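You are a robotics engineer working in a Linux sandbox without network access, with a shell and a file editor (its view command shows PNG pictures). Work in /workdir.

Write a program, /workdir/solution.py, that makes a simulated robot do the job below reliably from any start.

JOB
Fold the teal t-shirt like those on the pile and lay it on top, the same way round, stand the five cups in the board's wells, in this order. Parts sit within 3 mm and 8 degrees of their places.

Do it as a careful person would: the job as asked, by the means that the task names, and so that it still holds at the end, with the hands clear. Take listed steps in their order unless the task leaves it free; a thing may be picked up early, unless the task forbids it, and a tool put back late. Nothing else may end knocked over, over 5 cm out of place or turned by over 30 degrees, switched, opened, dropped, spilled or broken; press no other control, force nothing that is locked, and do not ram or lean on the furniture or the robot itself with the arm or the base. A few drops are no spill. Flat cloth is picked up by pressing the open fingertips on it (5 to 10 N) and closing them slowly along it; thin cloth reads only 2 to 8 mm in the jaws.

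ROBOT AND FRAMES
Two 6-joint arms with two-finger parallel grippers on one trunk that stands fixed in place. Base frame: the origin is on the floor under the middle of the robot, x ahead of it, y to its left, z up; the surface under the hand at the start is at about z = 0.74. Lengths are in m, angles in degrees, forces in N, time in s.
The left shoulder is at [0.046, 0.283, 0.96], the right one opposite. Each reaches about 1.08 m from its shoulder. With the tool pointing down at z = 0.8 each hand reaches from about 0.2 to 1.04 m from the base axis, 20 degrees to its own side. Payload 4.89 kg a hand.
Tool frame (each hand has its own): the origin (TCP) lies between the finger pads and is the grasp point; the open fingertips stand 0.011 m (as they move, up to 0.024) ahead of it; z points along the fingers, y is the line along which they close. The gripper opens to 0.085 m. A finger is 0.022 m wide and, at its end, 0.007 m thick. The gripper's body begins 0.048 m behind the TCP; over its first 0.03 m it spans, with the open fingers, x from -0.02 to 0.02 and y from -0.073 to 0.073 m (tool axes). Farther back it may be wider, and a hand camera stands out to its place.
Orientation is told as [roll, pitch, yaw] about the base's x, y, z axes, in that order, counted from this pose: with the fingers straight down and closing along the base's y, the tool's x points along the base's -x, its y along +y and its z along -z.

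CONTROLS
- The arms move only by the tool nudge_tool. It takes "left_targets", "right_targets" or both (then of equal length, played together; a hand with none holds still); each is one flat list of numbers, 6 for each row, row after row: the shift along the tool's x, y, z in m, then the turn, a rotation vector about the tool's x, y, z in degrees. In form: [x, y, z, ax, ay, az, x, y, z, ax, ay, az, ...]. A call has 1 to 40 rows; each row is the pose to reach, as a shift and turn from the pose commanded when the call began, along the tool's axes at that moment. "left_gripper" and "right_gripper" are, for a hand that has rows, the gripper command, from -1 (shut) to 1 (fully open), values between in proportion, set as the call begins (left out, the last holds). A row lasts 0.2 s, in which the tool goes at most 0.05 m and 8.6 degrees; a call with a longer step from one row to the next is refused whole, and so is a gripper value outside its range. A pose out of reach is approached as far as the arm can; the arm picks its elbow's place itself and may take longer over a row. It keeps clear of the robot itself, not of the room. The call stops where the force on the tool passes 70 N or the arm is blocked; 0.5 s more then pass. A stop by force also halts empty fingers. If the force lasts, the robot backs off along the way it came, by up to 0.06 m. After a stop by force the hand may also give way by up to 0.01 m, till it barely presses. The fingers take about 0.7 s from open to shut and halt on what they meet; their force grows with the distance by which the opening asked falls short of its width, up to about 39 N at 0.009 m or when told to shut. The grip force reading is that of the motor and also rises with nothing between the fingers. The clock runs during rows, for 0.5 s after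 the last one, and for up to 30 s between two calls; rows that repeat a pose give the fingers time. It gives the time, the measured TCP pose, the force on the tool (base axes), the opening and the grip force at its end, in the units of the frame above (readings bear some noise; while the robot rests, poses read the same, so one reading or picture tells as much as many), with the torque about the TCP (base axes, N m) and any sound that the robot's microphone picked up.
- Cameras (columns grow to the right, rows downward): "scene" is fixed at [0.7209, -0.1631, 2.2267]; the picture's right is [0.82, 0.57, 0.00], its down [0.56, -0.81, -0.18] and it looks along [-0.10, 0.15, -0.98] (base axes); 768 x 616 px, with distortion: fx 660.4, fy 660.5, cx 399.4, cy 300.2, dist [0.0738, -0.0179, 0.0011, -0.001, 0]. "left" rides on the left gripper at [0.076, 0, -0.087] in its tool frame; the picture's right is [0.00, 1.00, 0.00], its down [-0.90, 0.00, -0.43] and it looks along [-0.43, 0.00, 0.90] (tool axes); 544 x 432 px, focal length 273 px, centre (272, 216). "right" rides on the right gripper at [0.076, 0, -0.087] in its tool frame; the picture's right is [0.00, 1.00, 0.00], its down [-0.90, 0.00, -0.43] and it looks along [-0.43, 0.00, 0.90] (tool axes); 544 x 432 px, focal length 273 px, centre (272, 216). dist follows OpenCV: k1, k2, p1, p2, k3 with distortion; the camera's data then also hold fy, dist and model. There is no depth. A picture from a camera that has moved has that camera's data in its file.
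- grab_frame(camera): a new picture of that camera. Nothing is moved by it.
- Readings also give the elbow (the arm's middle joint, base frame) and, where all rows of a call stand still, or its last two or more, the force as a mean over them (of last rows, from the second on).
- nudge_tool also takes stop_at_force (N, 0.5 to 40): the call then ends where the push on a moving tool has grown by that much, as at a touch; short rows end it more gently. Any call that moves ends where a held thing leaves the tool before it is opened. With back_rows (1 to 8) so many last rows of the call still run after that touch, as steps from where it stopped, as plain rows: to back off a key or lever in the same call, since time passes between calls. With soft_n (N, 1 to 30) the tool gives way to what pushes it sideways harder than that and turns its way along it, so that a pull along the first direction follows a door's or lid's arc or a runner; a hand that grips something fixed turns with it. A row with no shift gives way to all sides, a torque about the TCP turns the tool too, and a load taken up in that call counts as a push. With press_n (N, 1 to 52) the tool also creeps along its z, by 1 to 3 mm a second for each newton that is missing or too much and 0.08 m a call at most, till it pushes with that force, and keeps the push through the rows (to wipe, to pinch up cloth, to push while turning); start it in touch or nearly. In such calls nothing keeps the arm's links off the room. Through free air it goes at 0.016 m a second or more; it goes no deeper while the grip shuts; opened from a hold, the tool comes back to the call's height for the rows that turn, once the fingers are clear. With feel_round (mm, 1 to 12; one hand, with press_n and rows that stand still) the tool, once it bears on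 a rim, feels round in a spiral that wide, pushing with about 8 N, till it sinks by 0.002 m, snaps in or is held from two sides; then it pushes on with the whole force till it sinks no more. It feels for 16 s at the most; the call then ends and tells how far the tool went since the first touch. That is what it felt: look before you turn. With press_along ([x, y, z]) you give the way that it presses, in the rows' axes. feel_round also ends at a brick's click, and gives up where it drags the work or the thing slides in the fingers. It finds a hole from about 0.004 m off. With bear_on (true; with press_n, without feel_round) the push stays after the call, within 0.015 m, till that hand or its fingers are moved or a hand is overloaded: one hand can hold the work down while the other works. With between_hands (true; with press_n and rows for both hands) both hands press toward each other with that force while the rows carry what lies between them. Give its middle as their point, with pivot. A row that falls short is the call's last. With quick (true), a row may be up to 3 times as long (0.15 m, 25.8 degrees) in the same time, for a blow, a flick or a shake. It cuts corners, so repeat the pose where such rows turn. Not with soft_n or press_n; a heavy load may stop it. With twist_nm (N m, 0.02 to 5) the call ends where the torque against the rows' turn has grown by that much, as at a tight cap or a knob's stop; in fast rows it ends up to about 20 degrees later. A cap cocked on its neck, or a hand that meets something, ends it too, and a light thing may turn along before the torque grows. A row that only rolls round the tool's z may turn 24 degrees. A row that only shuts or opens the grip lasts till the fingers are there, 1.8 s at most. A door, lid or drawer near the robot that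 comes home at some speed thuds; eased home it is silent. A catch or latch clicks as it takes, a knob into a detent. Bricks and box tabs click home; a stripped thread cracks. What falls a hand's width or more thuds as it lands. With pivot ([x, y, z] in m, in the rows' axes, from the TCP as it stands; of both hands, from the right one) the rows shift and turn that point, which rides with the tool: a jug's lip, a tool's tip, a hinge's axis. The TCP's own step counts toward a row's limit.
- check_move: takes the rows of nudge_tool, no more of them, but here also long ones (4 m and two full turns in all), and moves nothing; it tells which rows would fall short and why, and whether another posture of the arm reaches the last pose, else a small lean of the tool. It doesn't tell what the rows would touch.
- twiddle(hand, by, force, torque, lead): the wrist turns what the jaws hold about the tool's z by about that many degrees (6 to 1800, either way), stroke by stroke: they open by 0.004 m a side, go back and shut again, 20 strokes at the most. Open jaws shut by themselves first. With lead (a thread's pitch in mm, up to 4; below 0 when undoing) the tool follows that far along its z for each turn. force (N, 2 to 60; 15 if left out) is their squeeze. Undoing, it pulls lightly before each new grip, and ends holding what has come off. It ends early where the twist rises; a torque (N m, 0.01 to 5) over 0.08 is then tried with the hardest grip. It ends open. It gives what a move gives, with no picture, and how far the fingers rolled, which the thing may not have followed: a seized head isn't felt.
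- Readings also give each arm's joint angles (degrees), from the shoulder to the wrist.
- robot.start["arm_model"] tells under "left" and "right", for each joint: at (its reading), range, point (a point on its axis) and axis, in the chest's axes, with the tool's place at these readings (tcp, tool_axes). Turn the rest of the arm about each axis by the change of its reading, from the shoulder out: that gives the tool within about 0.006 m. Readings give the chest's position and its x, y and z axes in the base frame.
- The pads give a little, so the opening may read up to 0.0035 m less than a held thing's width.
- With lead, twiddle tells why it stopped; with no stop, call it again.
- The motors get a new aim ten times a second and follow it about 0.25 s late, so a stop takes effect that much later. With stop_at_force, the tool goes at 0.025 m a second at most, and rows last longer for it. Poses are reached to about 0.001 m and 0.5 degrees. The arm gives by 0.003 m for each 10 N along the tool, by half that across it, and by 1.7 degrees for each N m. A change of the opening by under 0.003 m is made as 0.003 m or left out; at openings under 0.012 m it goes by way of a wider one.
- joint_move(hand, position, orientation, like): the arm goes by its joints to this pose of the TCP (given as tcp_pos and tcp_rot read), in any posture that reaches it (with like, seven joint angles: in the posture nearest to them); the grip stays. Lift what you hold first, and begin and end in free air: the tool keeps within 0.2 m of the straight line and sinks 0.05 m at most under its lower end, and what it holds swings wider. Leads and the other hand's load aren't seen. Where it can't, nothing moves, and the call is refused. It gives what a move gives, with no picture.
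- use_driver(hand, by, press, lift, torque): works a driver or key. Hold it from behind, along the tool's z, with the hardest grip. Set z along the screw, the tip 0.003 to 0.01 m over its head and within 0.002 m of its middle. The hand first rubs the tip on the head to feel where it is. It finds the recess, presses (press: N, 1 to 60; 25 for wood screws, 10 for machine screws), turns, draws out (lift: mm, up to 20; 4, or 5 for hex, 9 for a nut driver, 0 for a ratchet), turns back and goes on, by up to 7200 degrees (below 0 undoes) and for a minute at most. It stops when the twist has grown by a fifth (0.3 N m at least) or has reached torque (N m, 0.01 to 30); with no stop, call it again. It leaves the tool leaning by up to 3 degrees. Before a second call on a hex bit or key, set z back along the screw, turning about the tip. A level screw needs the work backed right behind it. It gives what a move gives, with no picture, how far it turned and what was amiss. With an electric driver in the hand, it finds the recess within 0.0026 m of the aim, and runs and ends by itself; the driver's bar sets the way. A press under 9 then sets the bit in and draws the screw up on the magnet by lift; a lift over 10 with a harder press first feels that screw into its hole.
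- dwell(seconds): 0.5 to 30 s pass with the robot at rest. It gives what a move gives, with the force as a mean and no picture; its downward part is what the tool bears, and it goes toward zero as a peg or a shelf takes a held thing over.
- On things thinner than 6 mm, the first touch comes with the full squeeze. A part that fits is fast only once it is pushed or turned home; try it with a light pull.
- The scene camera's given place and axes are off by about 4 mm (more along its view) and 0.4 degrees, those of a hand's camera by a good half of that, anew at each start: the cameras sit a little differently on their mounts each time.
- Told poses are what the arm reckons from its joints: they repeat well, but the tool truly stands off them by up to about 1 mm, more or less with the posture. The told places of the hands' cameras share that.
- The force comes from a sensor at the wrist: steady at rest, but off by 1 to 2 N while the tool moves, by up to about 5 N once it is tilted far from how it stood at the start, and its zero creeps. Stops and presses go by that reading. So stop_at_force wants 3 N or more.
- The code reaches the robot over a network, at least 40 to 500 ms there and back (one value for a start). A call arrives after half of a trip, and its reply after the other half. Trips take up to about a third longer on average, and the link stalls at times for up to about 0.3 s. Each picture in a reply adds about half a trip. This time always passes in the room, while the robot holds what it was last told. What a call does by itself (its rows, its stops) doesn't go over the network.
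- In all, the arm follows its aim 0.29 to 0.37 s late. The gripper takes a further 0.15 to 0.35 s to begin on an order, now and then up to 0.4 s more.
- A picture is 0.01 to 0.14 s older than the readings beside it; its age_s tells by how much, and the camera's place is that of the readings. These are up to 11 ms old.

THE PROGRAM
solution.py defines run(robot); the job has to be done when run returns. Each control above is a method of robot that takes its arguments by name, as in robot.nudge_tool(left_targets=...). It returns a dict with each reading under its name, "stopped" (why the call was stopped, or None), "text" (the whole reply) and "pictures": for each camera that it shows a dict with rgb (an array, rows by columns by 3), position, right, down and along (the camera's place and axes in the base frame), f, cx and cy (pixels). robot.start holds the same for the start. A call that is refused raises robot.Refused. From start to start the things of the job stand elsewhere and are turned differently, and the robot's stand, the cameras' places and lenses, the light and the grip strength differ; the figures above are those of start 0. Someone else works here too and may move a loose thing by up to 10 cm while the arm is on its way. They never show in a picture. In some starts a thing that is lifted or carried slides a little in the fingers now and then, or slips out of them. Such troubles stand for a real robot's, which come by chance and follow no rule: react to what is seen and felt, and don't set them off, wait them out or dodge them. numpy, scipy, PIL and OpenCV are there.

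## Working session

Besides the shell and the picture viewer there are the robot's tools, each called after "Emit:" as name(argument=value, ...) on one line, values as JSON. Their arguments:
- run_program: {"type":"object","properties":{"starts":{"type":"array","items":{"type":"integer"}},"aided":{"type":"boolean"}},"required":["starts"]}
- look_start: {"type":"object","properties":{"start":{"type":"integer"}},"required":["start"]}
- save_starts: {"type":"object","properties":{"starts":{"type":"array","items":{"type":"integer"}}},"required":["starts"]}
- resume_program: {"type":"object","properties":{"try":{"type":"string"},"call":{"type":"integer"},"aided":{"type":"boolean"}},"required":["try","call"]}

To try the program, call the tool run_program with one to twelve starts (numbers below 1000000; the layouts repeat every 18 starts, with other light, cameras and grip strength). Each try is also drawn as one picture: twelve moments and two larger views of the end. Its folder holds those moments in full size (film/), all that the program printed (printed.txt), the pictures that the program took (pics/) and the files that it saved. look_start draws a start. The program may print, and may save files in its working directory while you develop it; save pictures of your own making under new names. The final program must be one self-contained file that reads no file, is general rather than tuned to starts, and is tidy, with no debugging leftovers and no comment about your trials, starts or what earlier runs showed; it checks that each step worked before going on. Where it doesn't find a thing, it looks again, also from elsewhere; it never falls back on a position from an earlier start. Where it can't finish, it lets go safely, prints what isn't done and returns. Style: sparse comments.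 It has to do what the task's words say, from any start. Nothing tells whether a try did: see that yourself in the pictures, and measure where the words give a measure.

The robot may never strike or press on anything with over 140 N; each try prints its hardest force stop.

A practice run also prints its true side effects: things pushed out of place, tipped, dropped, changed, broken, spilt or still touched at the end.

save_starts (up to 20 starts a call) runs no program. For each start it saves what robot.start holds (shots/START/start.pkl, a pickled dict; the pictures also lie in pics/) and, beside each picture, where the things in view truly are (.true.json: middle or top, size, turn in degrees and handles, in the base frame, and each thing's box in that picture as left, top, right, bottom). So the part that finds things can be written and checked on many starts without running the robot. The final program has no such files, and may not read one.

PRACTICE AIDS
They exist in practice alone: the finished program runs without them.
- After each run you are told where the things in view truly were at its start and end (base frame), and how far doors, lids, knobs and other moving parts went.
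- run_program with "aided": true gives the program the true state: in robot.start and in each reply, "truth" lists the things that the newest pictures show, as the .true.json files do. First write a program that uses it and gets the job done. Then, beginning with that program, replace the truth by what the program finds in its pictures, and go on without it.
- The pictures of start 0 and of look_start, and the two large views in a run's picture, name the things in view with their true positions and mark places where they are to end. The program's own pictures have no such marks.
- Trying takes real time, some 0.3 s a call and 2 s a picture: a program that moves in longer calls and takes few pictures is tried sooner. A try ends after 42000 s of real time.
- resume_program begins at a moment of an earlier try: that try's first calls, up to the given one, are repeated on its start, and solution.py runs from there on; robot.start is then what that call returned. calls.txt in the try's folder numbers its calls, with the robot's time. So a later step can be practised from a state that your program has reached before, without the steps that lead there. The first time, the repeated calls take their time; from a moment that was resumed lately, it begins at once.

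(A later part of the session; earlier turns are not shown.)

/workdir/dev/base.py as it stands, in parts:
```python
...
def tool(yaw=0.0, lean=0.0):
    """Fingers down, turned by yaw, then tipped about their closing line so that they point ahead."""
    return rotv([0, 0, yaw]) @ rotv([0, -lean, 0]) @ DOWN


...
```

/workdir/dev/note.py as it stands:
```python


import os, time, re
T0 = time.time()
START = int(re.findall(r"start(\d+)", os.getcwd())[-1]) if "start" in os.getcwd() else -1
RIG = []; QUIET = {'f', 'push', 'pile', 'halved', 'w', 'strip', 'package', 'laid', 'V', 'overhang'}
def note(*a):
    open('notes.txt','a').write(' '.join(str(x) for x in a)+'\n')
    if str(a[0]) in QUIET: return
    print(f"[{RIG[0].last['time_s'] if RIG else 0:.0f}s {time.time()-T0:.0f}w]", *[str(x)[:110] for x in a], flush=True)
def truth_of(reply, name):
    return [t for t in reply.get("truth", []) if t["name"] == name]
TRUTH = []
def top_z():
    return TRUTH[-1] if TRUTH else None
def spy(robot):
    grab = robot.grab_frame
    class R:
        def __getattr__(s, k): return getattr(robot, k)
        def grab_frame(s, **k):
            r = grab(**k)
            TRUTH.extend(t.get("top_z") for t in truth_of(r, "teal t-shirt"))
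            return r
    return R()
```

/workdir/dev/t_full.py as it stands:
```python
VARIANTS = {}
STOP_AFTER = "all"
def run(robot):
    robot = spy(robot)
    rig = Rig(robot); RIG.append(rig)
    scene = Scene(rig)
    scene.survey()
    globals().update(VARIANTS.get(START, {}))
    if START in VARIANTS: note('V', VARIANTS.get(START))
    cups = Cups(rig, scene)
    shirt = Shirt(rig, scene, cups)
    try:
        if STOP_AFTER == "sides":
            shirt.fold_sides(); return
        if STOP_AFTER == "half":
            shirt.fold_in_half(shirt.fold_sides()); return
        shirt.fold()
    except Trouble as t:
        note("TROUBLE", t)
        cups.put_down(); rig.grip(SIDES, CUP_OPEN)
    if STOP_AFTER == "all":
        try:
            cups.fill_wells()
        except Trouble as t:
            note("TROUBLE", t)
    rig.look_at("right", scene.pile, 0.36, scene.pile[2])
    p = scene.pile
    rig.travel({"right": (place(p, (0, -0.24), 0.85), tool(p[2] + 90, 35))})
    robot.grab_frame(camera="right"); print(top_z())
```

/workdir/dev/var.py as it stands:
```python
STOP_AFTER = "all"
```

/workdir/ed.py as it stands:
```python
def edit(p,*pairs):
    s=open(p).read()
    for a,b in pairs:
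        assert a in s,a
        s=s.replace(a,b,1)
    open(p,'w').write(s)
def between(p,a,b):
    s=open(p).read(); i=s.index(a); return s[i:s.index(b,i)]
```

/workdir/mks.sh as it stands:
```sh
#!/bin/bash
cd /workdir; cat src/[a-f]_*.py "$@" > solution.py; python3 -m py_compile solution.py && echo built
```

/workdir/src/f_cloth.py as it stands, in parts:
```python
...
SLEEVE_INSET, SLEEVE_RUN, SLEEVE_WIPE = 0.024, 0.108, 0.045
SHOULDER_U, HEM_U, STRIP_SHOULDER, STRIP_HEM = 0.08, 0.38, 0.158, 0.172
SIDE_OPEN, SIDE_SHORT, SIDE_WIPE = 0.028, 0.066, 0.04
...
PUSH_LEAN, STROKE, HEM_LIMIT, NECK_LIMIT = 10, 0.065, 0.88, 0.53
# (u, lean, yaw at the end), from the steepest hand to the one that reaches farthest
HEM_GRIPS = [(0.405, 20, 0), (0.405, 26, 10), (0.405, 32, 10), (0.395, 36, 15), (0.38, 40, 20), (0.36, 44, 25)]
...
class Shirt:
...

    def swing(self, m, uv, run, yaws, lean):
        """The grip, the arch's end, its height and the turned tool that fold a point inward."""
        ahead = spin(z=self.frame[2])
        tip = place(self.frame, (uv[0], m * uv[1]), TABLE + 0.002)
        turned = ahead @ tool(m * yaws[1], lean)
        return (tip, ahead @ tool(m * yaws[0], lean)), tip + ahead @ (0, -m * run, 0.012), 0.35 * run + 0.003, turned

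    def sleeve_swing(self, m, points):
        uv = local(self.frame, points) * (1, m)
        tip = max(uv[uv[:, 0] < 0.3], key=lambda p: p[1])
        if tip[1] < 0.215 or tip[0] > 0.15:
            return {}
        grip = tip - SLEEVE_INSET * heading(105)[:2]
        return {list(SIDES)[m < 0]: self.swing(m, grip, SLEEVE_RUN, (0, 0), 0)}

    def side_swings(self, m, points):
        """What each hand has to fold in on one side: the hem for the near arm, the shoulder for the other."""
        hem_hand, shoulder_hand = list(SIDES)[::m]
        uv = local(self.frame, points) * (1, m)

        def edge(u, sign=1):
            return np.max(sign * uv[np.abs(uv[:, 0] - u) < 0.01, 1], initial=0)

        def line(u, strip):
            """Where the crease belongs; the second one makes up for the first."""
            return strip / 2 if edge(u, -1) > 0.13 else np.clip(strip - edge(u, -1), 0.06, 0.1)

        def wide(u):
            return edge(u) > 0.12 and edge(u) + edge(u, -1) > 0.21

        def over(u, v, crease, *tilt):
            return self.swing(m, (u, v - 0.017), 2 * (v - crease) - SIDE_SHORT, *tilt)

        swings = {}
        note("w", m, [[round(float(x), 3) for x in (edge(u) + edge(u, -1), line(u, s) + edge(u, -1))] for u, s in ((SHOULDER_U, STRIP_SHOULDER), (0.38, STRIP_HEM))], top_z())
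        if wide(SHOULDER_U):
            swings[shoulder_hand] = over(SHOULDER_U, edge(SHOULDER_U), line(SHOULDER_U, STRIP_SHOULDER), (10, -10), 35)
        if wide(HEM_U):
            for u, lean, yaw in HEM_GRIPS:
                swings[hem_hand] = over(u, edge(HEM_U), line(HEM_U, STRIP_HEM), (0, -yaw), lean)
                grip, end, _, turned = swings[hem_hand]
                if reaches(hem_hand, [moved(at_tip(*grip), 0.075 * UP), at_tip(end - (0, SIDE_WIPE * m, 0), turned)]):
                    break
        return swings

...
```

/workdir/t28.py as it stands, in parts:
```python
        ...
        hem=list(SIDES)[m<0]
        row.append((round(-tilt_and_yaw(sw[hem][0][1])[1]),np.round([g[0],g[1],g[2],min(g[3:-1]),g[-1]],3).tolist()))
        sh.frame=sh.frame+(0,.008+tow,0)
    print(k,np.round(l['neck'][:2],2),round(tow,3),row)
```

```bash
cd /workdir && grep -h -i -E "block|stopp|clear of" runs/0[23]*/printed.txt runs/0[23]*/notes.txt | cut -c1-170 | sort | uniq | head -12; for d in runs/033_*; do echo $d; grep -E "^(w|strip|package|overhang|LOST|MISSED|halved)" $d/notes.txt | cut -c1-90 | tr '\n' ';'; echo; done
```

```text
Stopped, as the shirt's sides are not folded in. Not done: folding the shirt onto the pile; standing the cups in the wells.
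[110s 136w] the fingers met something on the way to a cup 0.0485 0.0485 stopped in row 13 (left hand): the force on the tool changed by as much as was asked; the commande
[134s 163w] the fingers met something on the way to a cup 0.0485 0.0485 stopped in row 13 (left hand): the force on the tool changed by as much as was asked; the commande
[158s 190w] the fingers met something on the way to a cup 0.0485 0.0485 stopped in row 13 (left hand): the force on the tool changed by as much as was asked; the commande
[181s 216w] the fingers met something on the way to a cup 0.0485 0.0485 stopped in row 13 (left hand): the force on the tool changed by as much as was asked; the commande
[204s 242w] the fingers met something on the way to a cup 0.0485 0.0485 stopped in row 13 (left hand): the force on the tool changed by as much as was asked; the commande
[227s 268w] the fingers met something on the way to a cup 0.0485 0.0485 stopped in row 13 (left hand): the force on the tool changed by as much as was asked; the commande
[250s 293w] the fingers met something on the way to a cup 0.0485 0.0485 stopped in row 13 (left hand): the force on the tool changed by as much as was asked; the commande
[273s 319w] the fingers met something on the way to a cup 0.0485 0.0485 stopped in row 13 (left hand): the force on the tool changed by as much as was asked; the commande
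[286s 1909w] a cup was lost on its way 0.0202 0.0482 stopped in row 18 (left hand): the held thing left the tool; the commanded pose is now the measured one
[288s 293w] a cup slipped in the fingers 0.0165 0.0479 stopped in row 4 (left hand): the held thing left the tool; the commanded pose is now the measured one
[296s 344w] the fingers met something on the way to a cup 0.0485 0.0485 stopped in row 13 (left hand): the force on the tool changed by as much as was asked; the commande
runs/033_start209
w 1 [[0.302, 0.242], [0.324, 0.256]] 0.77;w 1 [[0.244, 0.241], [0.24, 0.254]] 0.77;w -1 [[0.244, 0.162], [0.24, 0.174]] 0.77;w -1 [[0.178, 0.162], [0.182, 0.175]] 0.77;strip [ 0.529  0.164 -2.318] 0.432 0.193 0.77;halved [0.0024, 0.0044] None;strip [ 0.682  0.158 -3.938] 0.224 0.202 0.776;package [ 0.682  0.158 -3.999] 0.224 0.204;overhang 0.019;
runs/033_start217
w 1 [[0.33, 0.243], [0.324, 0.253]] 0.774;w 1 [[0.24, 0.242], [0.24, 0.251]] 0.766;w -1 [[0.24, 0.162], [0.24, 0.176]] 0.766;w -1 [[0.172, 0.162], [0.174, 0.176]] 0.768;strip [ 0.478 -0.004 -0.618] 0.433 0.183 0.768;halved [0.0048, 0.0036] None;strip [ 0.692 -0.007 -0.958] 0.23 0.182 0.778;package [ 0.691 -0.006 -1.018] 0.23 0.183;overhang 0.012;
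runs/033_start218
w 1 [[0.316, 0.242], [0.324, 0.254]] 0.768;w 1 [[0.241, 0.239], [0.249, 0.254]] 0.773;w -1 [[0.241, 0.162], [0.249, 0.176]] 0.773;w -1 [[0.172, 0.162], [0.174, 0.176]] 0.773;strip [0.58  0.027 0.996] 0.434 0.184 0.773;halved [0.0027, 0.004] None;strip [0.693 0.022 1.391] 0.23 0.182 0.779;package [0.692 0.023 1.186] 0.23 0.184;overhang 0.009;
runs/033_start222
w 1 [[0.318, 0.243], [0.324, 0.253]] 0.764;w 1 [[0.255, 0.241], [0.257, 0.251]] 0.765;w -1 [[0.255, 0.162], [0.257, 0.176]] 0.765;w -1 [[0.174, 0.162], [0.172, 0.176]] 0.769;strip [0.533 0.019 0.794] 0.436 0.181 0.769;halved [0.0043, 0.0035] None;strip [ 0.692  0.029 -1.215] 0.229 0.185 0.775;package [ 0.691  0.028 -1.115] 0.231 0.183;overhang 0.016;
runs/033_start223
w 1 [[0.287, 0.213], [0.24, 0.176]] 0.808;MISSED [0.0, 0.0025] [2.9, 8.0];w 1 [[0.338, 0.271], [0.223, 0.176]] 0.809;MISSED [0.0, 0.004] [2.1, 8.8];w 1 [[0.334, 0.269], [0.236, 0.176]] 0.809;MISSED [0.0, 0.0032] [1.7, 8.9];w 1 [[0.328, 0.266], [0.24, 0.176]] 0.809;
runs/033_start224
MISSED [0.0] [9.2];w 1 [[0.336, 0.256], [0.326, 0.253]] 0.77;w 1 [[0.254, 0.255], [0.266, 0.253]] 0.77;w -1 [[0.254, 0.162], [0.266, 0.176]] 0.77;w -1 [[0.171, 0.162], [0.183, 0.176]] 0.769;strip [0.531 0.006 0.83 ] 0.438 0.184 0.769;halved [0.0024, 0.0041] None;strip [ 0.7   -0.     2.462] 0.244 0.195 0.777;package [6.98e-01 1.00e-03 2.43e+00] 0.243 0.194;overhang 0.01;
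runs/033_start225
w 1 [[0.334, 0.241], [0.324, 0.254]] 0.782;w 1 [[0.249, 0.24], [0.253, 0.252]] 0.781;w -1 [[0.249, 0.162], [0.253, 0.176]] 0.781;w -1 [[0.172, 0.162], [0.166, 0.176]] 0.778;strip [ 0.58   0.036 -0.245] 0.435 0.177 0.778;halved [0.0028, 0.0036] None;strip [0.689 0.028 2.673] 0.216 0.185 0.784;package [0.687 0.029 2.531] 0.218 0.186;overhang 0.009;
runs/033_start226
w 1 [[0.324, 0.244], [0.324, 0.252]] 0.765;w 1 [[0.255, 0.243], [0.247, 0.252]] 0.764;w -1 [[0.255, 0.162], [0.247, 0.176]] 0.764;w -1 [[0.177, 0.162], [0.179, 0.176]] 0.768;strip [0.585 0.018 0.491] 0.433 0.184 0.768;halved [0.0041, 0.0037] None;strip [ 0.696  0.022 -0.515] 0.228 0.187 0.777;package [ 0.694  0.022 -0.599] 0.228 0.188;overhang 0.012;
runs/033_start228
w 1 [[0.322, 0.25], [0.326, 0.255]] 0.761;w 1 [[0.248, 0.248], [0.266, 0.253]] 0.77;w -1 [[0.248, 0.162], [0.266, 0.176]] 0.77;w -1 [[0.17, 0.162], [0.194, 0.176]] 0.773;strip [0.574 0.047 1.136] 0.436 0.197 0.773;halved [0.0023, 0.0042] None;strip [ 0.689  0.051 -0.631] 0.225 0.207 0.776;package [ 0.687  0.051 -0.259] 0.226 0.206;overhang 0.009;
runs/033_start230
w 1 [[0.286, 0.225], [0.326, 0.254]] 0.773;w 1 [[0.265, 0.226], [0.256, 0.252]] 0.77;w 1 [[0.238, 0.223], [0.258, 0.252]] 0.77;w -1 [[0.238, 0.162], [0.258, 0.176]] 0.77;w -1 [[0.18, 0.162], [0.178, 0.176]] 0.766;strip [0.592 0.017 2.202] 0.437 0.191 0.766;halved [0.0043, 0.0043] None;strip [0.696 0.013 3.907] 0.241 0.201 0.777;package [0.693 0.014 3.634] 0.24 0.2;overhang 0.016;
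runs/033_start231
LOST [0.0003] None;w 1 [[0.314, 0.233], [0.327, 0.255]] 0.771;w 1 [[0.24, 0.231], [0.251, 0.252]] 0.768;w -1 [[0.24, 0.162], [0.251, 0.176]] 0.768;w -1 [[0.177, 0.162], [0.17, 0.176]] 0.768;strip [ 0.526 -0.005  2.045] 0.435 0.182 0.768;halved [0.0027, 0.0044] None;strip [ 0.693 -0.008  2.833] 0.223 0.184 0.778;package [ 0.692 -0.007  2.765] 0.223 0.186;overhang 0.01;
runs/033_start233
w 1 [[0.326, 0.244], [0.326, 0.253]] 0.767;w 1 [[0.246, 0.244], [0.246, 0.252]] 0.768;w -1 [[0.246, 0.162], [0.246, 0.176]] 0.768;w -1 [[0.17, 0.162], [0.168, 0.176]] 0.767;strip [ 0.471 -0.024 -0.206] 0.434 0.178 0.767;halved [0.0029, 0.0036] None;strip [ 0.693 -0.038  3.845] 0.224 0.183 0.775;package [ 0.693 -0.037  3.688] 0.225 0.185;overhang 0.009;
```

```bash
cd /workdir && python3 - <<'EOF'
from ed import edit, between
edit("src/f_cloth.py",
(between("src/f_cloth.py","# (u, lean, yaw at the end)","LIFT = "),
'''# (u, first and last (yaw, lean)), from the steepest hand to the one that reaches farthest
HEM_GRIPS = [(0.405, (0, 20), (0, 20)), (0.405, (0, 26), (-10, 26)), (0.405, (0, 30), (-10, 32)),
             (0.4, (-5, 32), (-15, 37)), (0.395, (-8, 34), (-20, 41)), (0.39, (-10, 36), (-25, 46))]
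'''),
('''    def swing(self, m, uv, run, yaws, lean):''','''    def swing(self, m, uv, run, *tilts):'''),
('''        turned = ahead @ tool(m * yaws[1], lean)
        return (tip, ahead @ tool(m * yaws[0], lean)), tip + ahead @ (0, -m * run, 0.012), 0.35 * run + 0.003, turned
''','''        first, last = (ahead @ tool(m * yaw, lean) for yaw, lean in tilts)
        return (tip, first), tip + ahead @ (0, -m * run, 0.012), 0.35 * run + 0.003, last
'''),
("SLEEVE_RUN, (0, 0), 0)}","SLEEVE_RUN, (0, 0), (0, 0))}"),
("(10, -10), 35)","(10, 35), (-10, 35))"),
('''            for u, lean, yaw in HEM_GRIPS:
                swings[hem_hand] = over(u, edge(HEM_U), line(HEM_U, STRIP_HEM), (0, -yaw), lean)
''','''            for u, *tilts in HEM_GRIPS:
                swings[hem_hand] = over(u, edge(HEM_U), line(HEM_U, STRIP_HEM), *tilts)
'''))
EOF
sed -i "s/row.append((round(-tilt_and_yaw(sw\[hem\]\[0\]\[1\])\[1\]),/row.append((round(-tilt_and_yaw(sw[hem][3])[1]),round(float(max(stretch(hem,p) for p in P[hem][1:-1])),3),/; s/(0,.008+tow,0)/(0,float(sys.argv[1])+tow,0)/; 1a import sys" t28.py; python3 t28.py 0.008 | tail -18 | awk '$1==2||$1==7||$1==11||$1==12||$1==13||$1==14'; python3 t28.py 0.03 | tail -18| awk '$1==2||$1==7||$1==11||$1==12||$1==13||$1==14'
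```

```text
2 [0.63 0.  ] 0.035 [(26, 0.797, [0.073, 0.073, 0.073, 0.072, 0.085]), (32, 0.797, [0.058, 0.058, 0.058, 0.055, 0.069])]
7 [0.63 0.1 ] 0.0 [(20, 0.785, [0.098, 0.098, 0.098, 0.096, 0.102]), (39, 0.792, [0.047, 0.047, 0.047, 0.045, 0.052])]
11 [0.58 0.15] 0.0 [(20, 0.721, [0.092, 0.097, 0.097, 0.095, 0.097]), (36, 0.793, [0.062, 0.062, 0.062, 0.059, 0.065])]
12 [0.63 0.05] 0.0 [(26, 0.777, [0.07, 0.07, 0.07, 0.07, 0.081]), (36, 0.783, [0.05, 0.05, 0.05, 0.047, 0.052])]
13 [0.53 0.1 ] 0.0 [(20, 0.735, [0.098, 0.098, 0.098, 0.096, 0.103]), (32, 0.784, [0.064, 0.064, 0.064, 0.062, 0.076])]
14 [ 0.63 -0.05] 0.105 [(36, 0.781, [0.049, 0.049, 0.049, 0.043, 0.046]), (36, 0.786, [0.051, 0.051, 0.051, 0.047, 0.053])]
2 [0.63 0.  ] 0.035 [(26, 0.797, [0.073, 0.073, 0.073, 0.072, 0.085]), (36, 0.787, [0.051, 0.051, 0.051, 0.048, 0.053])]
7 [0.63 0.1 ] 0.0 [(20, 0.785, [0.098, 0.098, 0.098, 0.096, 0.102]), (42, 0.788, [0.043, 0.043, 0.043, 0.039, 0.058])]
11 [0.58 0.15] 0.0 [(20, 0.721, [0.092, 0.097, 0.097, 0.095, 0.097]), (39, 0.789, [0.057, 0.057, 0.057, 0.053, 0.063])]
12 [0.63 0.05] 0.0 [(26, 0.777, [0.07, 0.07, 0.07, 0.07, 0.081]), (36, 0.794, [0.052, 0.052, 0.052, 0.049, 0.055])]
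13 [0.53 0.1 ] 0.0 [(20, 0.735, [0.098, 0.098, 0.098, 0.096, 0.103]), (32, 0.796, [0.066, 0.067, 0.067, 0.064, 0.078])]
14 [ 0.63 -0.05] 0.105 [(36, 0.781, [0.049, 0.049, 0.049, 0.043, 0.046]), (36, 0.796, [0.053, 0.053, 0.053, 0.05, 0.055])]
```

```bash
cd /workdir && echo 'STOP_AFTER = "half"' > dev/var.py && ./mks.sh dev/note.py dev/t_full.py dev/var.py; cat rep2.py
```

```text
built
# usage: rep2.py out dirs... : top views of every high look of the left camera (after the first K)
import sys,glob,os,numpy as np,cv2
from top import load,topview
rows=[]; H=int(os.environ.get('H',330)); N=int(os.environ.get('N',4)); W=float(os.environ.get('W',.21))
for d in sys.argv[2:]:
    fs=sorted(glob.glob(d+'/pics/*_left.png')); P=[(f,load(f)) for f in fs]
    def aim(p):
        a=p['along']-0.257*p['down']; return p['position']+a*(0.75-p['position'][2])/a[2]
    big=[(f,p) for f,p in P if p['position'][2]>1.0 and int(f.split('/')[-1][:3])>11 and np.linalg.norm(aim(p)-p['position'])>.53][-N:]
    ims=[]
    for f,p in big:
        c=aim(p); im=topview(p,c[0]-.27,c[0]+.25,c[1]-W,c[1]+W,H/.52,z=.75); ims.append(cv2.resize(im,(im.shape[1],H)))
    row=np.hstack(ims); cv2.putText(row,d.split('/')[-1],(30,14),0,.5,(255,0,0),1); rows.append(row)
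Wd=max(r.shape[1] for r in rows)
cv2.imwrite(sys.argv[1],np.vstack([np.pad(r,((0,0),(0,Wd-r.shape[1]),(0,0))) for r in rows]),[1,88])
```

Emit:
run_program(starts=[313,331,300,318,308,326,320,334], aided=true)

```text
start 313: the program ran to its end; ended at 169 s after 103 calls; force stops 0; side effects: none; picture: runs/039_start313/film.png
truly, at the start (base frame, m): teal t-shirt middle [0.834, 0.1, 0.742], its own corners (two of the hem, then the upper outer ends) [[1.066, 0.266, 0.742], [1.065, -0.067, 0.742], [0.719, -0.153, 0.743], [0.719, 0.352, 0.743]], the middle of its top edge [0.631, 0.1, 0.742], 100% lying open; prize board middle [0.853, 0.529, 0.75], turned 69.0 degrees; prize cup middle [0.701, -0.217, 0.771], turned -168.0 degrees; prize cup middle [0.623, -0.328, 0.771], turned -61.0 degrees; prize cup middle [0.726, -0.307, 0.771], turned -147.0 degrees; prize cup middle [0.68, -0.151, 0.771], turned 133.0 degrees; prize cup middle [0.646, -0.216, 0.771], turned -173.0 degrees; folded teal t-shirt middle [0.928, -0.238, 0.771], turned -89.0 degrees
truly, at the end (base frame, m): teal t-shirt middle [0.796, 0.13, 0.754], its own corners (two of the hem, then the upper outer ends) [[0.857, 0.162, 0.75], [0.86, 0.118, 0.75], [0.822, 0.14, 0.775], [0.82, 0.178, 0.772]], the middle of its top edge [0.919, 0.146, 0.742], 28% lying open; prize board middle [0.853, 0.529, 0.75], turned 69.0 degrees; prize cup middle [0.701, -0.217, 0.771], turned -168.0 degrees; prize cup middle [0.623, -0.328, 0.771], turned -61.0 degrees; prize cup middle [0.726, -0.307, 0.771], turned -147.0 degrees; prize cup middle [0.685, -0.375, 0.771], turned 133.0 degrees; prize cup middle [0.646, -0.216, 0.771], turned -173.0 degrees
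[24s 33w] high carry

start 331: the program ran to its end; ended at 178 s after 113 calls; force stops 0; side effects: none; picture: runs/039_start331/film.png
truly, at the start (base frame, m): teal t-shirt middle [0.834, 0.1, 0.742], its own corners (two of the hem, then the upper outer ends) [[1.066, 0.266, 0.742], [1.065, -0.067, 0.742], [0.719, -0.153, 0.743], [0.719, 0.352, 0.743]], the middle of its top edge [0.631, 0.1, 0.742], 100% lying open; prize board middle [0.853, 0.529, 0.75], turned 69.0 degrees; prize cup middle [0.701, -0.217, 0.771], turned -168.0 degrees; prize cup middle [0.623, -0.328, 0.771], turned -61.0 degrees; prize cup middle [0.726, -0.307, 0.771], turned -147.0 degrees; prize cup middle [0.68, -0.151, 0.771], turned 133.0 degrees; prize cup middle [0.646, -0.216, 0.771], turned -173.0 degrees; folded teal t-shirt middle [0.928, -0.238, 0.771], turned -89.0 degrees; folded teal t-shirt middle [0.923, -0.244, 0.75], turned -91.0 degrees
truly, at the end (base frame, m): teal t-shirt middle [0.788, 0.098, 0.753], its own corners (two of the hem, then the upper outer ends) [[0.851, 0.103, 0.753], [0.849, 0.018, 0.755], [0.84, 0.053, 0.757], [0.838, 0.161, 0.769]], the middle of its top edge [0.912, 0.1, 0.742], 29% lying open; prize board middle [0.853, 0.529, 0.75], turned 69.0 degrees; prize cup middle [0.701, -0.217, 0.771], turned -168.0 degrees; prize cup middle [0.623, -0.328, 0.771], turned -61.0 degrees; prize cup middle [0.726, -0.307, 0.771], turned -147.0 degrees; prize cup middle [0.685, -0.375, 0.771], turned 134.0 degrees; prize cup middle [0.646, -0.216, 0.771], turned -173.0 degrees
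[23s 35w] high carry
[80s 516w] MISSED [0.0] [8.1]

start 300: the program ran to its end; ended at 186 s after 111 calls; force stops 0; side effects: none; picture: runs/039_start300/film.png
truly, at the start (base frame, m): teal t-shirt middle [0.834, 0.05, 0.742], its own corners (two of the hem, then the upper outer ends) [[1.066, 0.216, 0.742], [1.065, -0.117, 0.742], [0.719, -0.203, 0.743], [0.719, 0.302, 0.743]], the middle of its top edge [0.631, 0.05, 0.742], 100% lying open; prize board middle [0.77, 0.452, 0.75], turned 106.0 degrees; prize cup middle [0.622, -0.333, 0.771], turned -151.0 degrees; prize cup middle [0.635, -0.404, 0.771], turned -166.0 degrees; prize cup middle [0.701, -0.475, 0.771], turned 112.0 degrees; prize cup middle [0.678, -0.303, 0.771], turned 93.0 degrees; prize cup middle [0.641, -0.218, 0.771], turned 16.0 degrees; folded teal t-shirt middle [0.887, -0.34, 0.771], turned -98.0 degrees; folded teal t-shirt middle [0.881, -0.345, 0.75], turned -100.0 degrees
truly, at the end (base frame, m): teal t-shirt middle [0.793, 0.058, 0.754], its own corners (two of the hem, then the upper outer ends) [[0.863, 0.097, 0.75], [0.856, 0.051, 0.754], [0.85, 0.011, 0.764], [0.84, 0.124, 0.762]], the middle of its top edge [0.909, 0.084, 0.742], 27% lying open; prize board middle [0.77, 0.452, 0.75], turned 106.0 degrees; prize cup middle [0.622, -0.333, 0.771], turned -151.0 degrees; prize cup middle [0.635, -0.404, 0.771], turned -166.0 degrees; prize cup middle [0.701, -0.475, 0.771], turned 112.0 degrees; prize cup middle [0.678, -0.303, 0.771], turned 93.0 degrees; prize cup middle [0.625, -0.241, 0.771], turned 15.0 degrees
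[61s 237w] MISSED [0.0] [9.3]

start 318: the program ran to its end; ended at 137 s after 88 calls; force stops 0; side effects: none; picture: runs/039_start318/film.png
truly, at the start (base frame, m): teal t-shirt middle [0.834, 0.05, 0.742], its own corners (two of the hem, then the upper outer ends) [[1.066, 0.216, 0.742], [1.065, -0.117, 0.742], [0.719, -0.203, 0.743], [0.719, 0.302, 0.743]], the middle of its top edge [0.631, 0.05, 0.742], 100% lying open; prize board middle [0.77, 0.452, 0.75], turned 106.0 degrees; prize cup middle [0.622, -0.333, 0.771], turned -151.0 degrees; prize cup middle [0.635, -0.404, 0.771], turned -166.0 degrees; prize cup middle [0.701, -0.475, 0.771], turned 112.0 degrees; prize cup middle [0.678, -0.303, 0.771], turned 93.0 degrees; prize cup middle [0.641, -0.218, 0.771], turned 16.0 degrees; folded teal t-shirt middle [0.887, -0.34, 0.771], turned -98.0 degrees; folded teal t-shirt middle [0.881, -0.345, 0.75], turned -100.0 degrees
truly, at the end (base frame, m): teal t-shirt middle [0.801, 0.058, 0.753], its own corners (two of the hem, then the upper outer ends) [[0.864, 0.068, 0.749], [0.858, 0.023, 0.749], [0.809, 0.06, 0.768], [0.837, 0.109, 0.757]], the middle of its top edge [0.911, 0.056, 0.759], 29% lying open; prize board middle [0.77, 0.452, 0.75], turned 106.0 degrees; prize cup middle [0.622, -0.333, 0.771], turned -151.0 degrees; prize cup middle [0.635, -0.404, 0.771], turned -166.0 degrees; prize cup middle [0.701, -0.475, 0.771], turned 112.0 degrees; prize cup middle [0.678, -0.303, 0.771], turned 93.0 degrees; prize cup middle [0.641, -0.218, 0.771], turned 16.0 degrees

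start 308: the program ran to its end; ended at 167 s after 90 calls; force stops 0; side effects: none; picture: runs/039_start308/film.png
truly, at the start (base frame, m): teal t-shirt middle [0.834, 0.0, 0.742], its own corners (two of the hem, then the upper outer ends) [[1.066, 0.166, 0.742], [1.065, -0.167, 0.742], [0.719, -0.253, 0.743], [0.719, 0.252, 0.743]], the middle of its top edge [0.631, 0.0, 0.742], 100% lying open; prize board middle [0.794, 0.436, 0.75], turned 35.0 degrees; prize cup middle [0.636, -0.365, 0.771], turned -117.0 degrees; prize cup middle [0.726, -0.456, 0.771], turned 159.0 degrees; prize cup middle [0.778, -0.526, 0.771], turned -95.0 degrees; prize cup middle [0.811, -0.323, 0.771], turned -117.0 degrees; prize cup middle [0.849, -0.201, 0.771], turned 105.0 degrees
truly, at the end (base frame, m): teal t-shirt middle [0.791, 0.035, 0.754], its own corners (two of the hem, then the upper outer ends) [[0.861, 0.061, 0.751], [0.857, -0.004, 0.75], [0.833, 0.043, 0.745], [0.84, 0.084, 0.769]], the middle of its top edge [0.912, 0.03, 0.742], 26% lying open; prize board middle [0.794, 0.436, 0.75], turned 35.0 degrees; prize cup middle [0.636, -0.365, 0.771], turned -117.0 degrees; prize cup middle [0.726, -0.456, 0.771], turned 159.0 degrees; prize cup middle [0.778, -0.526, 0.771], turned -95.0 degrees; prize cup middle [0.811, -0.323, 0.771], turned -117.0 degrees; prize cup middle [0.849, -0.201, 0.771], turned 105.0 degrees

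start 326: the program ran to its end; ended at 171 s after 103 calls; force stops 0; side effects: none; picture: runs/039_start326/film.png
truly, at the start (base frame, m): teal t-shirt middle [0.834, 0.0, 0.742], its own corners (two of the hem, then the upper outer ends) [[1.066, 0.166, 0.742], [1.065, -0.167, 0.742], [0.719, -0.253, 0.743], [0.719, 0.252, 0.743]], the middle of its top edge [0.631, 0.0, 0.742], 100% lying open; prize board middle [0.794, 0.436, 0.75], turned 35.0 degrees; prize cup middle [0.636, -0.365, 0.771], turned -117.0 degrees; prize cup middle [0.726, -0.456, 0.771], turned 159.0 degrees; prize cup middle [0.778, -0.526, 0.771], turned -95.0 degrees; prize cup middle [0.811, -0.323, 0.771], turned -117.0 degrees; prize cup middle [0.849, -0.201, 0.771], turned 105.0 degrees
truly, at the end (base frame, m): teal t-shirt middle [0.792, 0.031, 0.754], its own corners (two of the hem, then the upper outer ends) [[0.849, 0.054, 0.75], [0.853, 0.008, 0.749], [0.849, -0.024, 0.767], [0.842, 0.087, 0.759]], the middle of its top edge [0.916, 0.028, 0.742], 27% lying open; prize board middle [0.794, 0.436, 0.75], turned 35.0 degrees; prize cup middle [0.636, -0.365, 0.771], turned -117.0 degrees; prize cup middle [0.726, -0.456, 0.771], turned 159.0 degrees; prize cup middle [0.778, -0.526, 0.771], turned -95.0 degrees; prize cup middle [0.811, -0.323, 0.771], turned -117.0 degrees; prize cup middle [0.729, -0.33, 0.771], turned 104.0 degrees

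start 320: the program ran to its end; ended at 183 s after 91 calls; force stops 0; side effects: none; picture: runs/039_start320/film.png
truly, at the start (base frame, m): teal t-shirt middle [0.834, -0.05, 0.742], its own corners (two of the hem, then the upper outer ends) [[1.066, 0.116, 0.742], [1.065, -0.217, 0.742], [0.719, -0.303, 0.743], [0.719, 0.202, 0.743]], the middle of its top edge [0.631, -0.05, 0.742], 100% lying open; prize board middle [0.825, 0.417, 0.75], turned -136.0 degrees; prize cup middle [0.609, -0.536, 0.771], turned -117.0 degrees; prize cup middle [0.635, -0.357, 0.771], turned -172.0 degrees; prize cup middle [0.751, -0.486, 0.771], turned -144.0 degrees; prize cup middle [0.669, -0.548, 0.771], turned -170.0 degrees; prize cup middle [0.712, -0.405, 0.771], turned -97.0 degrees
truly, at the end (base frame, m): teal t-shirt middle [0.792, 0.038, 0.753], its own corners (two of the hem, then the upper outer ends) [[0.851, 0.069, 0.749], [0.848, 0.039, 0.755], [0.848, -0.017, 0.764], [0.825, 0.098, 0.769]], the middle of its top edge [0.917, 0.045, 0.748], 27% lying open; prize board middle [0.825, 0.417, 0.75], turned -136.0 degrees; prize cup middle [0.609, -0.536, 0.771], turned -117.0 degrees; prize cup middle [0.635, -0.357, 0.771], turned -172.0 degrees; prize cup middle [0.751, -0.486, 0.771], turned -144.0 degrees; prize cup middle [0.669, -0.548, 0.771], turned -170.0 degrees; prize cup middle [0.712, -0.405, 0.771], turned -97.0 degrees

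start 334: the program ran to its end; ended at 166 s after 104 calls; force stops 0; side effects: none; picture: runs/039_start334/film.png
truly, at the start (base frame, m): teal t-shirt middle [0.834, 0.0, 0.742], its own corners (two of the hem, then the upper outer ends) [[1.065, 0.167, 0.742], [1.065, -0.166, 0.742], [0.719, -0.252, 0.743], [0.719, 0.252, 0.743]], the middle of its top edge [0.631, 0.0, 0.742], 100% lying open; prize board middle [0.74, 0.323, 0.75], turned 80.0 degrees; prize cup middle [0.667, -0.425, 0.771], turned 104.0 degrees; prize cup middle [0.791, -0.259, 0.771], turned 129.0 degrees; prize cup middle [0.756, -0.326, 0.771], turned -58.0 degrees; prize cup middle [0.731, -0.393, 0.771], turned 120.0 degrees; prize cup middle [0.703, -0.533, 0.771], turned 61.0 degrees
truly, at the end (base frame, m): teal t-shirt middle [0.797, 0.032, 0.754], its own corners (two of the hem, then the upper outer ends) [[0.856, 0.065, 0.75], [0.858, 0.019, 0.749], [0.862, -0.025, 0.758], [0.846, 0.075, 0.769]], the middle of its top edge [0.915, 0.01, 0.742], 27% lying open; prize board middle [0.74, 0.323, 0.75], turned 80.0 degrees; prize cup middle [0.667, -0.425, 0.771], turned 104.0 degrees; prize cup middle [0.669, -0.314, 0.771], turned 130.0 degrees; prize cup middle [0.756, -0.326, 0.771], turned -58.0 degrees; prize cup middle [0.731, -0.393, 0.771], turned 120.0 degrees; prize cup middle [0.703, -0.533, 0.771], turned 61.0 degrees
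```

```bash
cd /workdir && for d in runs/039_*; do echo -n "${d: -3} "; grep -E "^(w|strip|LOST|MISSED|halved)" $d/notes.txt | cut -c1-90 | tr '\n' ';'; echo; done; H=250 N=4 W=.19 python3 rep2.py v/a.jpg runs/039_start{313,331,300,318}; H=250 N=4 W=.19 python3 rep2.py v/b.jpg runs/039_start{308,326,320,334}; python3 -c "
import cv2,numpy as np
cv2.imwrite('v/m.jpg',np.hstack([cv2.imread('v/a.jpg'),cv2.imread('v/b.jpg')]),[1,90])"
```

```text
300 MISSED [0.0] [9.3];w 1 [[0.318, 0.241], [0.324, 0.249]] 0.761;w 1 [[0.236, 0.239], [0.254, 0.248]] 0.77;w -1 [[0.236, 0.158], [0.254, 0.172]] 0.77;w -1 [[0.174, 0.158], [0.168, 0.172]] 0.771;strip [0.576 0.041 5.488] 0.436 0.177 0.771;halved [0.0028, 0.0043] None;strip [0.691 0.046 7.909] 0.227 0.187 0.774;
308 w 1 [[0.324, 0.25], [0.322, 0.252]] 0.765;w 1 [[0.248, 0.249], [0.244, 0.25]] 0.767;w -1 [[0.248, 0.158], [0.244, 0.172]] 0.767;w -1 [[0.162, 0.158], [0.164, 0.172]] 0.773;strip [0.573 0.031 0.419] 0.437 0.17 0.773;halved [0.0029, 0.0036] None;strip [ 0.69   0.035 -1.298] 0.224 0.175 0.78;
313 w 1 [[0.338, 0.256], [0.326, 0.251]] 0.784;w 1 [[0.262, 0.256], [0.262, 0.25]] 0.783;w -1 [[0.262, 0.158], [0.262, 0.172]] 0.783;w -1 [[0.165, 0.158], [0.165, 0.172]] 0.776;strip [0.587 0.11  5.921] 0.433 0.173 0.776;halved [0.0024, 0.0036] None;strip [0.697 0.117 7.555] 0.24 0.19 0.783;
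318 w 1 [[0.342, 0.249], [0.324, 0.251]] 0.784;w 1 [[0.256, 0.248], [0.244, 0.249]] 0.774;w -1 [[0.256, 0.158], [0.244, 0.172]] 0.774;w -1 [[0.18, 0.158], [0.164, 0.172]] 0.769;strip [0.582 0.059 0.05 ] 0.436 0.182 0.769;halved [0.002, 0.0031] None;strip [0.696 0.06  1.463] 0.229 0.194 0.785;
320 w 1 [[0.316, 0.233], [0.326, 0.251]] 0.77;w 1 [[0.236, 0.231], [0.263, 0.251]] 0.77;w -1 [[0.236, 0.158], [0.263, 0.172]] 0.77;w -1 [[0.166, 0.158], [0.164, 0.172]] 0.767;strip [0.582 0.034 3.164] 0.437 0.17 0.767;halved [0.0026, 0.0035] None;strip [0.686 0.031 4.781] 0.234 0.178 0.779;
326 w 1 [[0.32, 0.237], [0.326, 0.251]] 0.766;w 1 [[0.236, 0.237], [0.244, 0.25]] 0.773;w -1 [[0.236, 0.158], [0.244, 0.172]] 0.773;w -1 [[0.17, 0.158], [0.168, 0.172]] 0.773;strip [0.579 0.025 1.809] 0.438 0.177 0.773;halved [0.0032, 0.0032] None;strip [ 0.689  0.032 -0.822] 0.232 0.178 0.776;
331 MISSED [0.0] [8.1];w 1 [[0.322, 0.244], [0.324, 0.252]] 0.766;w 1 [[0.246, 0.242], [0.238, 0.25]] 0.766;w -1 [[0.246, 0.158], [0.238, 0.172]] 0.766;w -1 [[0.168, 0.158], [0.182, 0.172]] 0.771;strip [ 0.574  0.105 -2.048] 0.438 0.191 0.771;halved [0.0031, 0.0037] None;strip [0.684 0.093 0.324] 0.226 0.217 0.775;
334 w 1 [[0.31, 0.24], [0.324, 0.251]] 0.763;w 1 [[0.251, 0.239], [0.249, 0.249]] 0.765;w -1 [[0.251, 0.158], [0.249, 0.172]] 0.765;w -1 [[0.172, 0.158], [0.16, 0.172]] 0.766;strip [0.579 0.023 0.665] 0.436 0.177 0.766;halved [0.0028, 0.0048] None;strip [ 0.693  0.032 -0.491] 0.241 0.184 0.776;
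```

View /workdir/v/m.jpg

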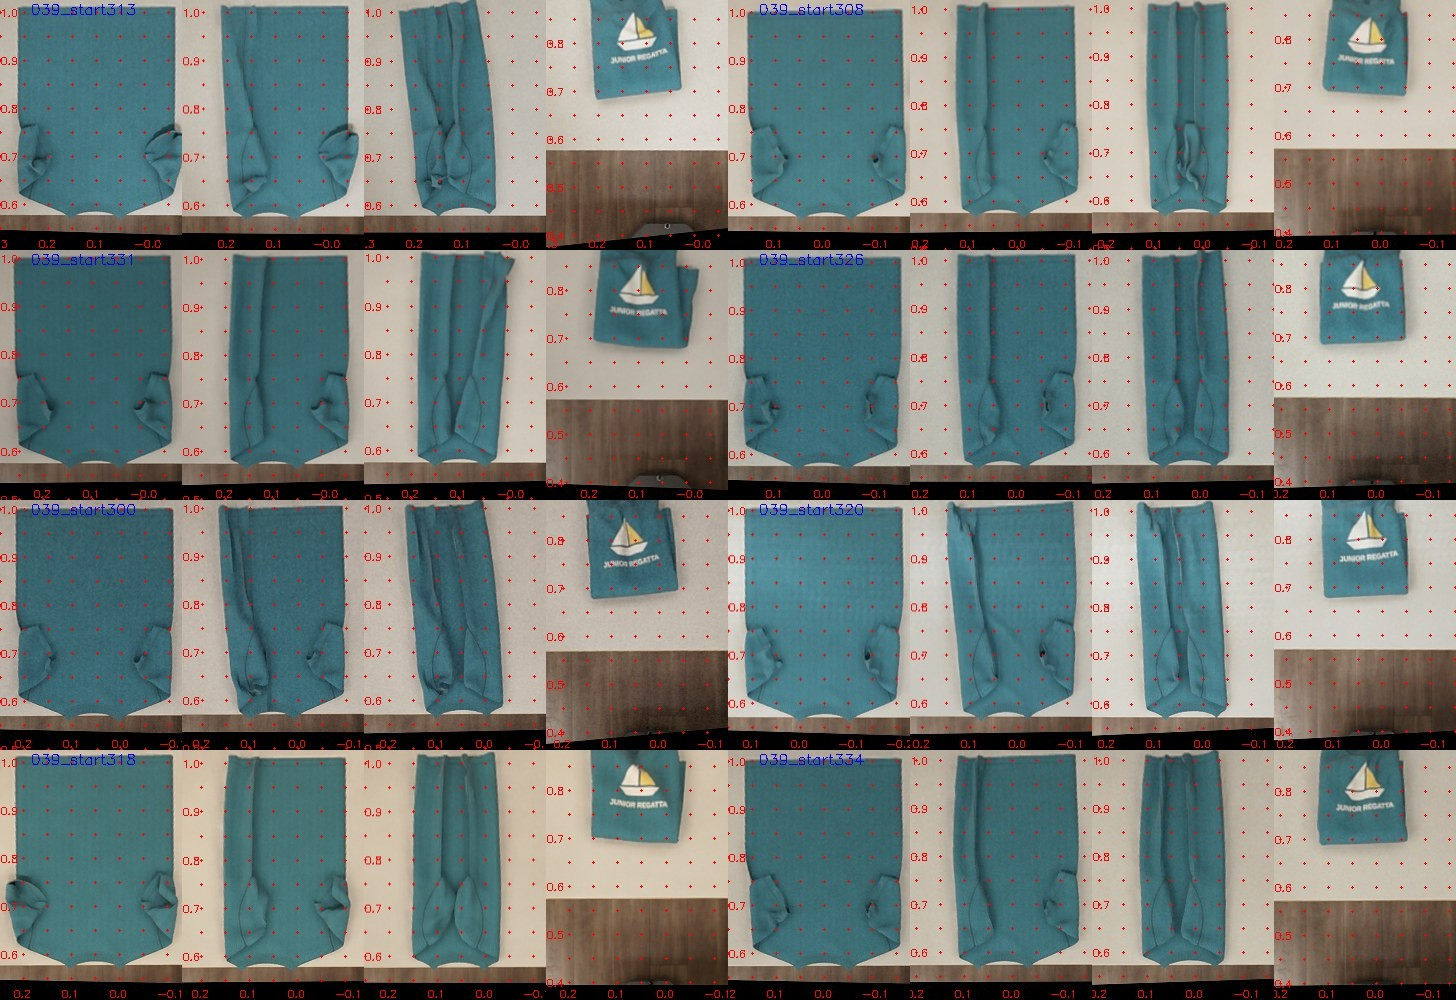

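```bash
cd /workdir && python3 - <<'EOF'
from ed import edit, between
edit("src/f_cloth.py",
(between("src/f_cloth.py","# (u, first and last","LIFT = "),
'''# First and last (yaw, lean) at the hem, from the steepest hand to the one that reaches farthest
HEM_TILTS = [((0, 20), (0, 20)), ((0, 26), (-10, 26)), ((0, 30), (-10, 32)), ((-5, 32), (-15, 38)),
             ((-8, 34), (-20, 44)), ((-10, 37), (-25, 50))]
'''),
("SHOULDER_U, HEM_U, STRIP_SHOULDER, STRIP_HEM = 0.08, 0.38, 0.158, 0.172","SHOULDER_U, HEM_U, CORNER_U, STRIP_SHOULDER, STRIP_HEM = 0.08, 0.38, 0.418, 0.158, 0.172"),
('''            for u, *tilts in HEM_GRIPS:
                swings[hem_hand] = over(u, edge''','''            for tilts in HEM_TILTS:
                swings[hem_hand] = over(CORNER_U, edge'''))
EOF
python3 t28.py 0.008 | tail -18 | awk '$1==0||$1==2||$1==7||$1==11||$1==12||$1==13||$1==14'; python3 t28.py 0.03 | tail -18| awk '$1==2||$1==7||$1==11||$1==12||$1==13||$1==14'
cat > dev/var.py <<'EOF'
STOP_AFTER = "half"
EOF
./mks.sh dev/note.py dev/t_full.py dev/var.py
```

```text
0 [0.53 0.05] 0.02 [(20, 0.766, [0.111, 0.111, 0.111, 0.109, 0.116]), (26, 0.797, [0.09, 0.09, 0.09, 0.089, 0.11])]
2 [0.63 0.  ] 0.035 [(32, 0.791, [0.066, 0.066, 0.066, 0.064, 0.073]), (37, 0.79, [0.064, 0.064, 0.064, 0.058, 0.062])]
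7 [0.63 0.1 ] 0.0 [(20, 0.797, [0.1, 0.106, 0.109, 0.097, 0.109]), (45, 0.796, [0.059, 0.059, 0.059, 0.057, 0.073])]
11 [0.58 0.15] 0.0 [(20, 0.734, [0.09, 0.102, 0.108, 0.103, 0.096]), (41, 0.79, [0.072, 0.072, 0.072, 0.066, 0.071])]
12 [0.63 0.05] 0.0 [(26, 0.79, [0.081, 0.081, 0.081, 0.081, 0.092]), (37, 0.797, [0.065, 0.065, 0.065, 0.06, 0.063])]
13 [0.53 0.1 ] 0.0 [(20, 0.748, [0.109, 0.109, 0.109, 0.107, 0.113]), (32, 0.795, [0.075, 0.075, 0.075, 0.073, 0.086])]
14 [ 0.63 -0.05] 0.105 [(37, 0.795, [0.064, 0.064, 0.064, 0.055, 0.058]), (37, 0.799, [0.065, 0.065, 0.065, 0.06, 0.064])]
2 [0.63 0.  ] 0.035 [(32, 0.791, [0.066, 0.066, 0.066, 0.064, 0.073]), (41, 0.786, [0.062, 0.062, 0.062, 0.055, 0.059])]
7 [0.63 0.1 ] 0.0 [(20, 0.797, [0.1, 0.106, 0.109, 0.097, 0.109]), (45, 0.807, [0.061, 0.061, 0.061, 0.058, 0.075])]
11 [0.58 0.15] 0.0 [(20, 0.734, [0.09, 0.102, 0.108, 0.103, 0.096]), (45, 0.791, [0.068, 0.068, 0.068, 0.064, 0.082])]
12 [0.63 0.05] 0.0 [(26, 0.79, [0.081, 0.081, 0.081, 0.081, 0.092]), (41, 0.793, [0.063, 0.063, 0.063, 0.057, 0.061])]
13 [0.53 0.1 ] 0.0 [(20, 0.748, [0.109, 0.109, 0.109, 0.107, 0.113]), (37, 0.788, [0.073, 0.073, 0.073, 0.068, 0.072])]
14 [ 0.63 -0.05] 0.105 [(37, 0.795, [0.064, 0.064, 0.064, 0.055, 0.058]), (41, 0.795, [0.063, 0.063, 0.063, 0.057, 0.061])]
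built
```

```bash
cd /workdir && python3 - <<'EOF'
from ed import edit, between
edit("src/f_cloth.py",("((-8, 34), (-20, 44)), ((-10, 37), (-25, 50))]","((-8, 34), (-20, 43)), ((-12, 37), (-28, 47))]"))
EOF
python3 t28.py 0.008 | tail -18 | awk '$1==7||$1==11'; python3 t28.py 0.03 | tail -18| awk '$1==7||$1==11'; ./mks.sh dev/note.py dev/t_full.py dev/var.py
```

```text
7 [0.63 0.1 ] 0.0 [(20, 0.797, [0.1, 0.106, 0.109, 0.097, 0.109]), (41, 0.799, [0.062, 0.062, 0.062, 0.063, 0.082])]
11 [0.58 0.15] 0.0 [(20, 0.734, [0.09, 0.102, 0.108, 0.103, 0.096]), (40, 0.792, [0.072, 0.072, 0.072, 0.067, 0.072])]
7 [0.63 0.1 ] 0.0 [(20, 0.797, [0.1, 0.106, 0.109, 0.097, 0.109]), (41, 0.81, [0.065, 0.065, 0.065, 0.064, 0.082])]
11 [0.58 0.15] 0.0 [(20, 0.734, [0.09, 0.102, 0.108, 0.103, 0.096]), (41, 0.794, [0.072, 0.072, 0.072, 0.07, 0.091])]
built
```

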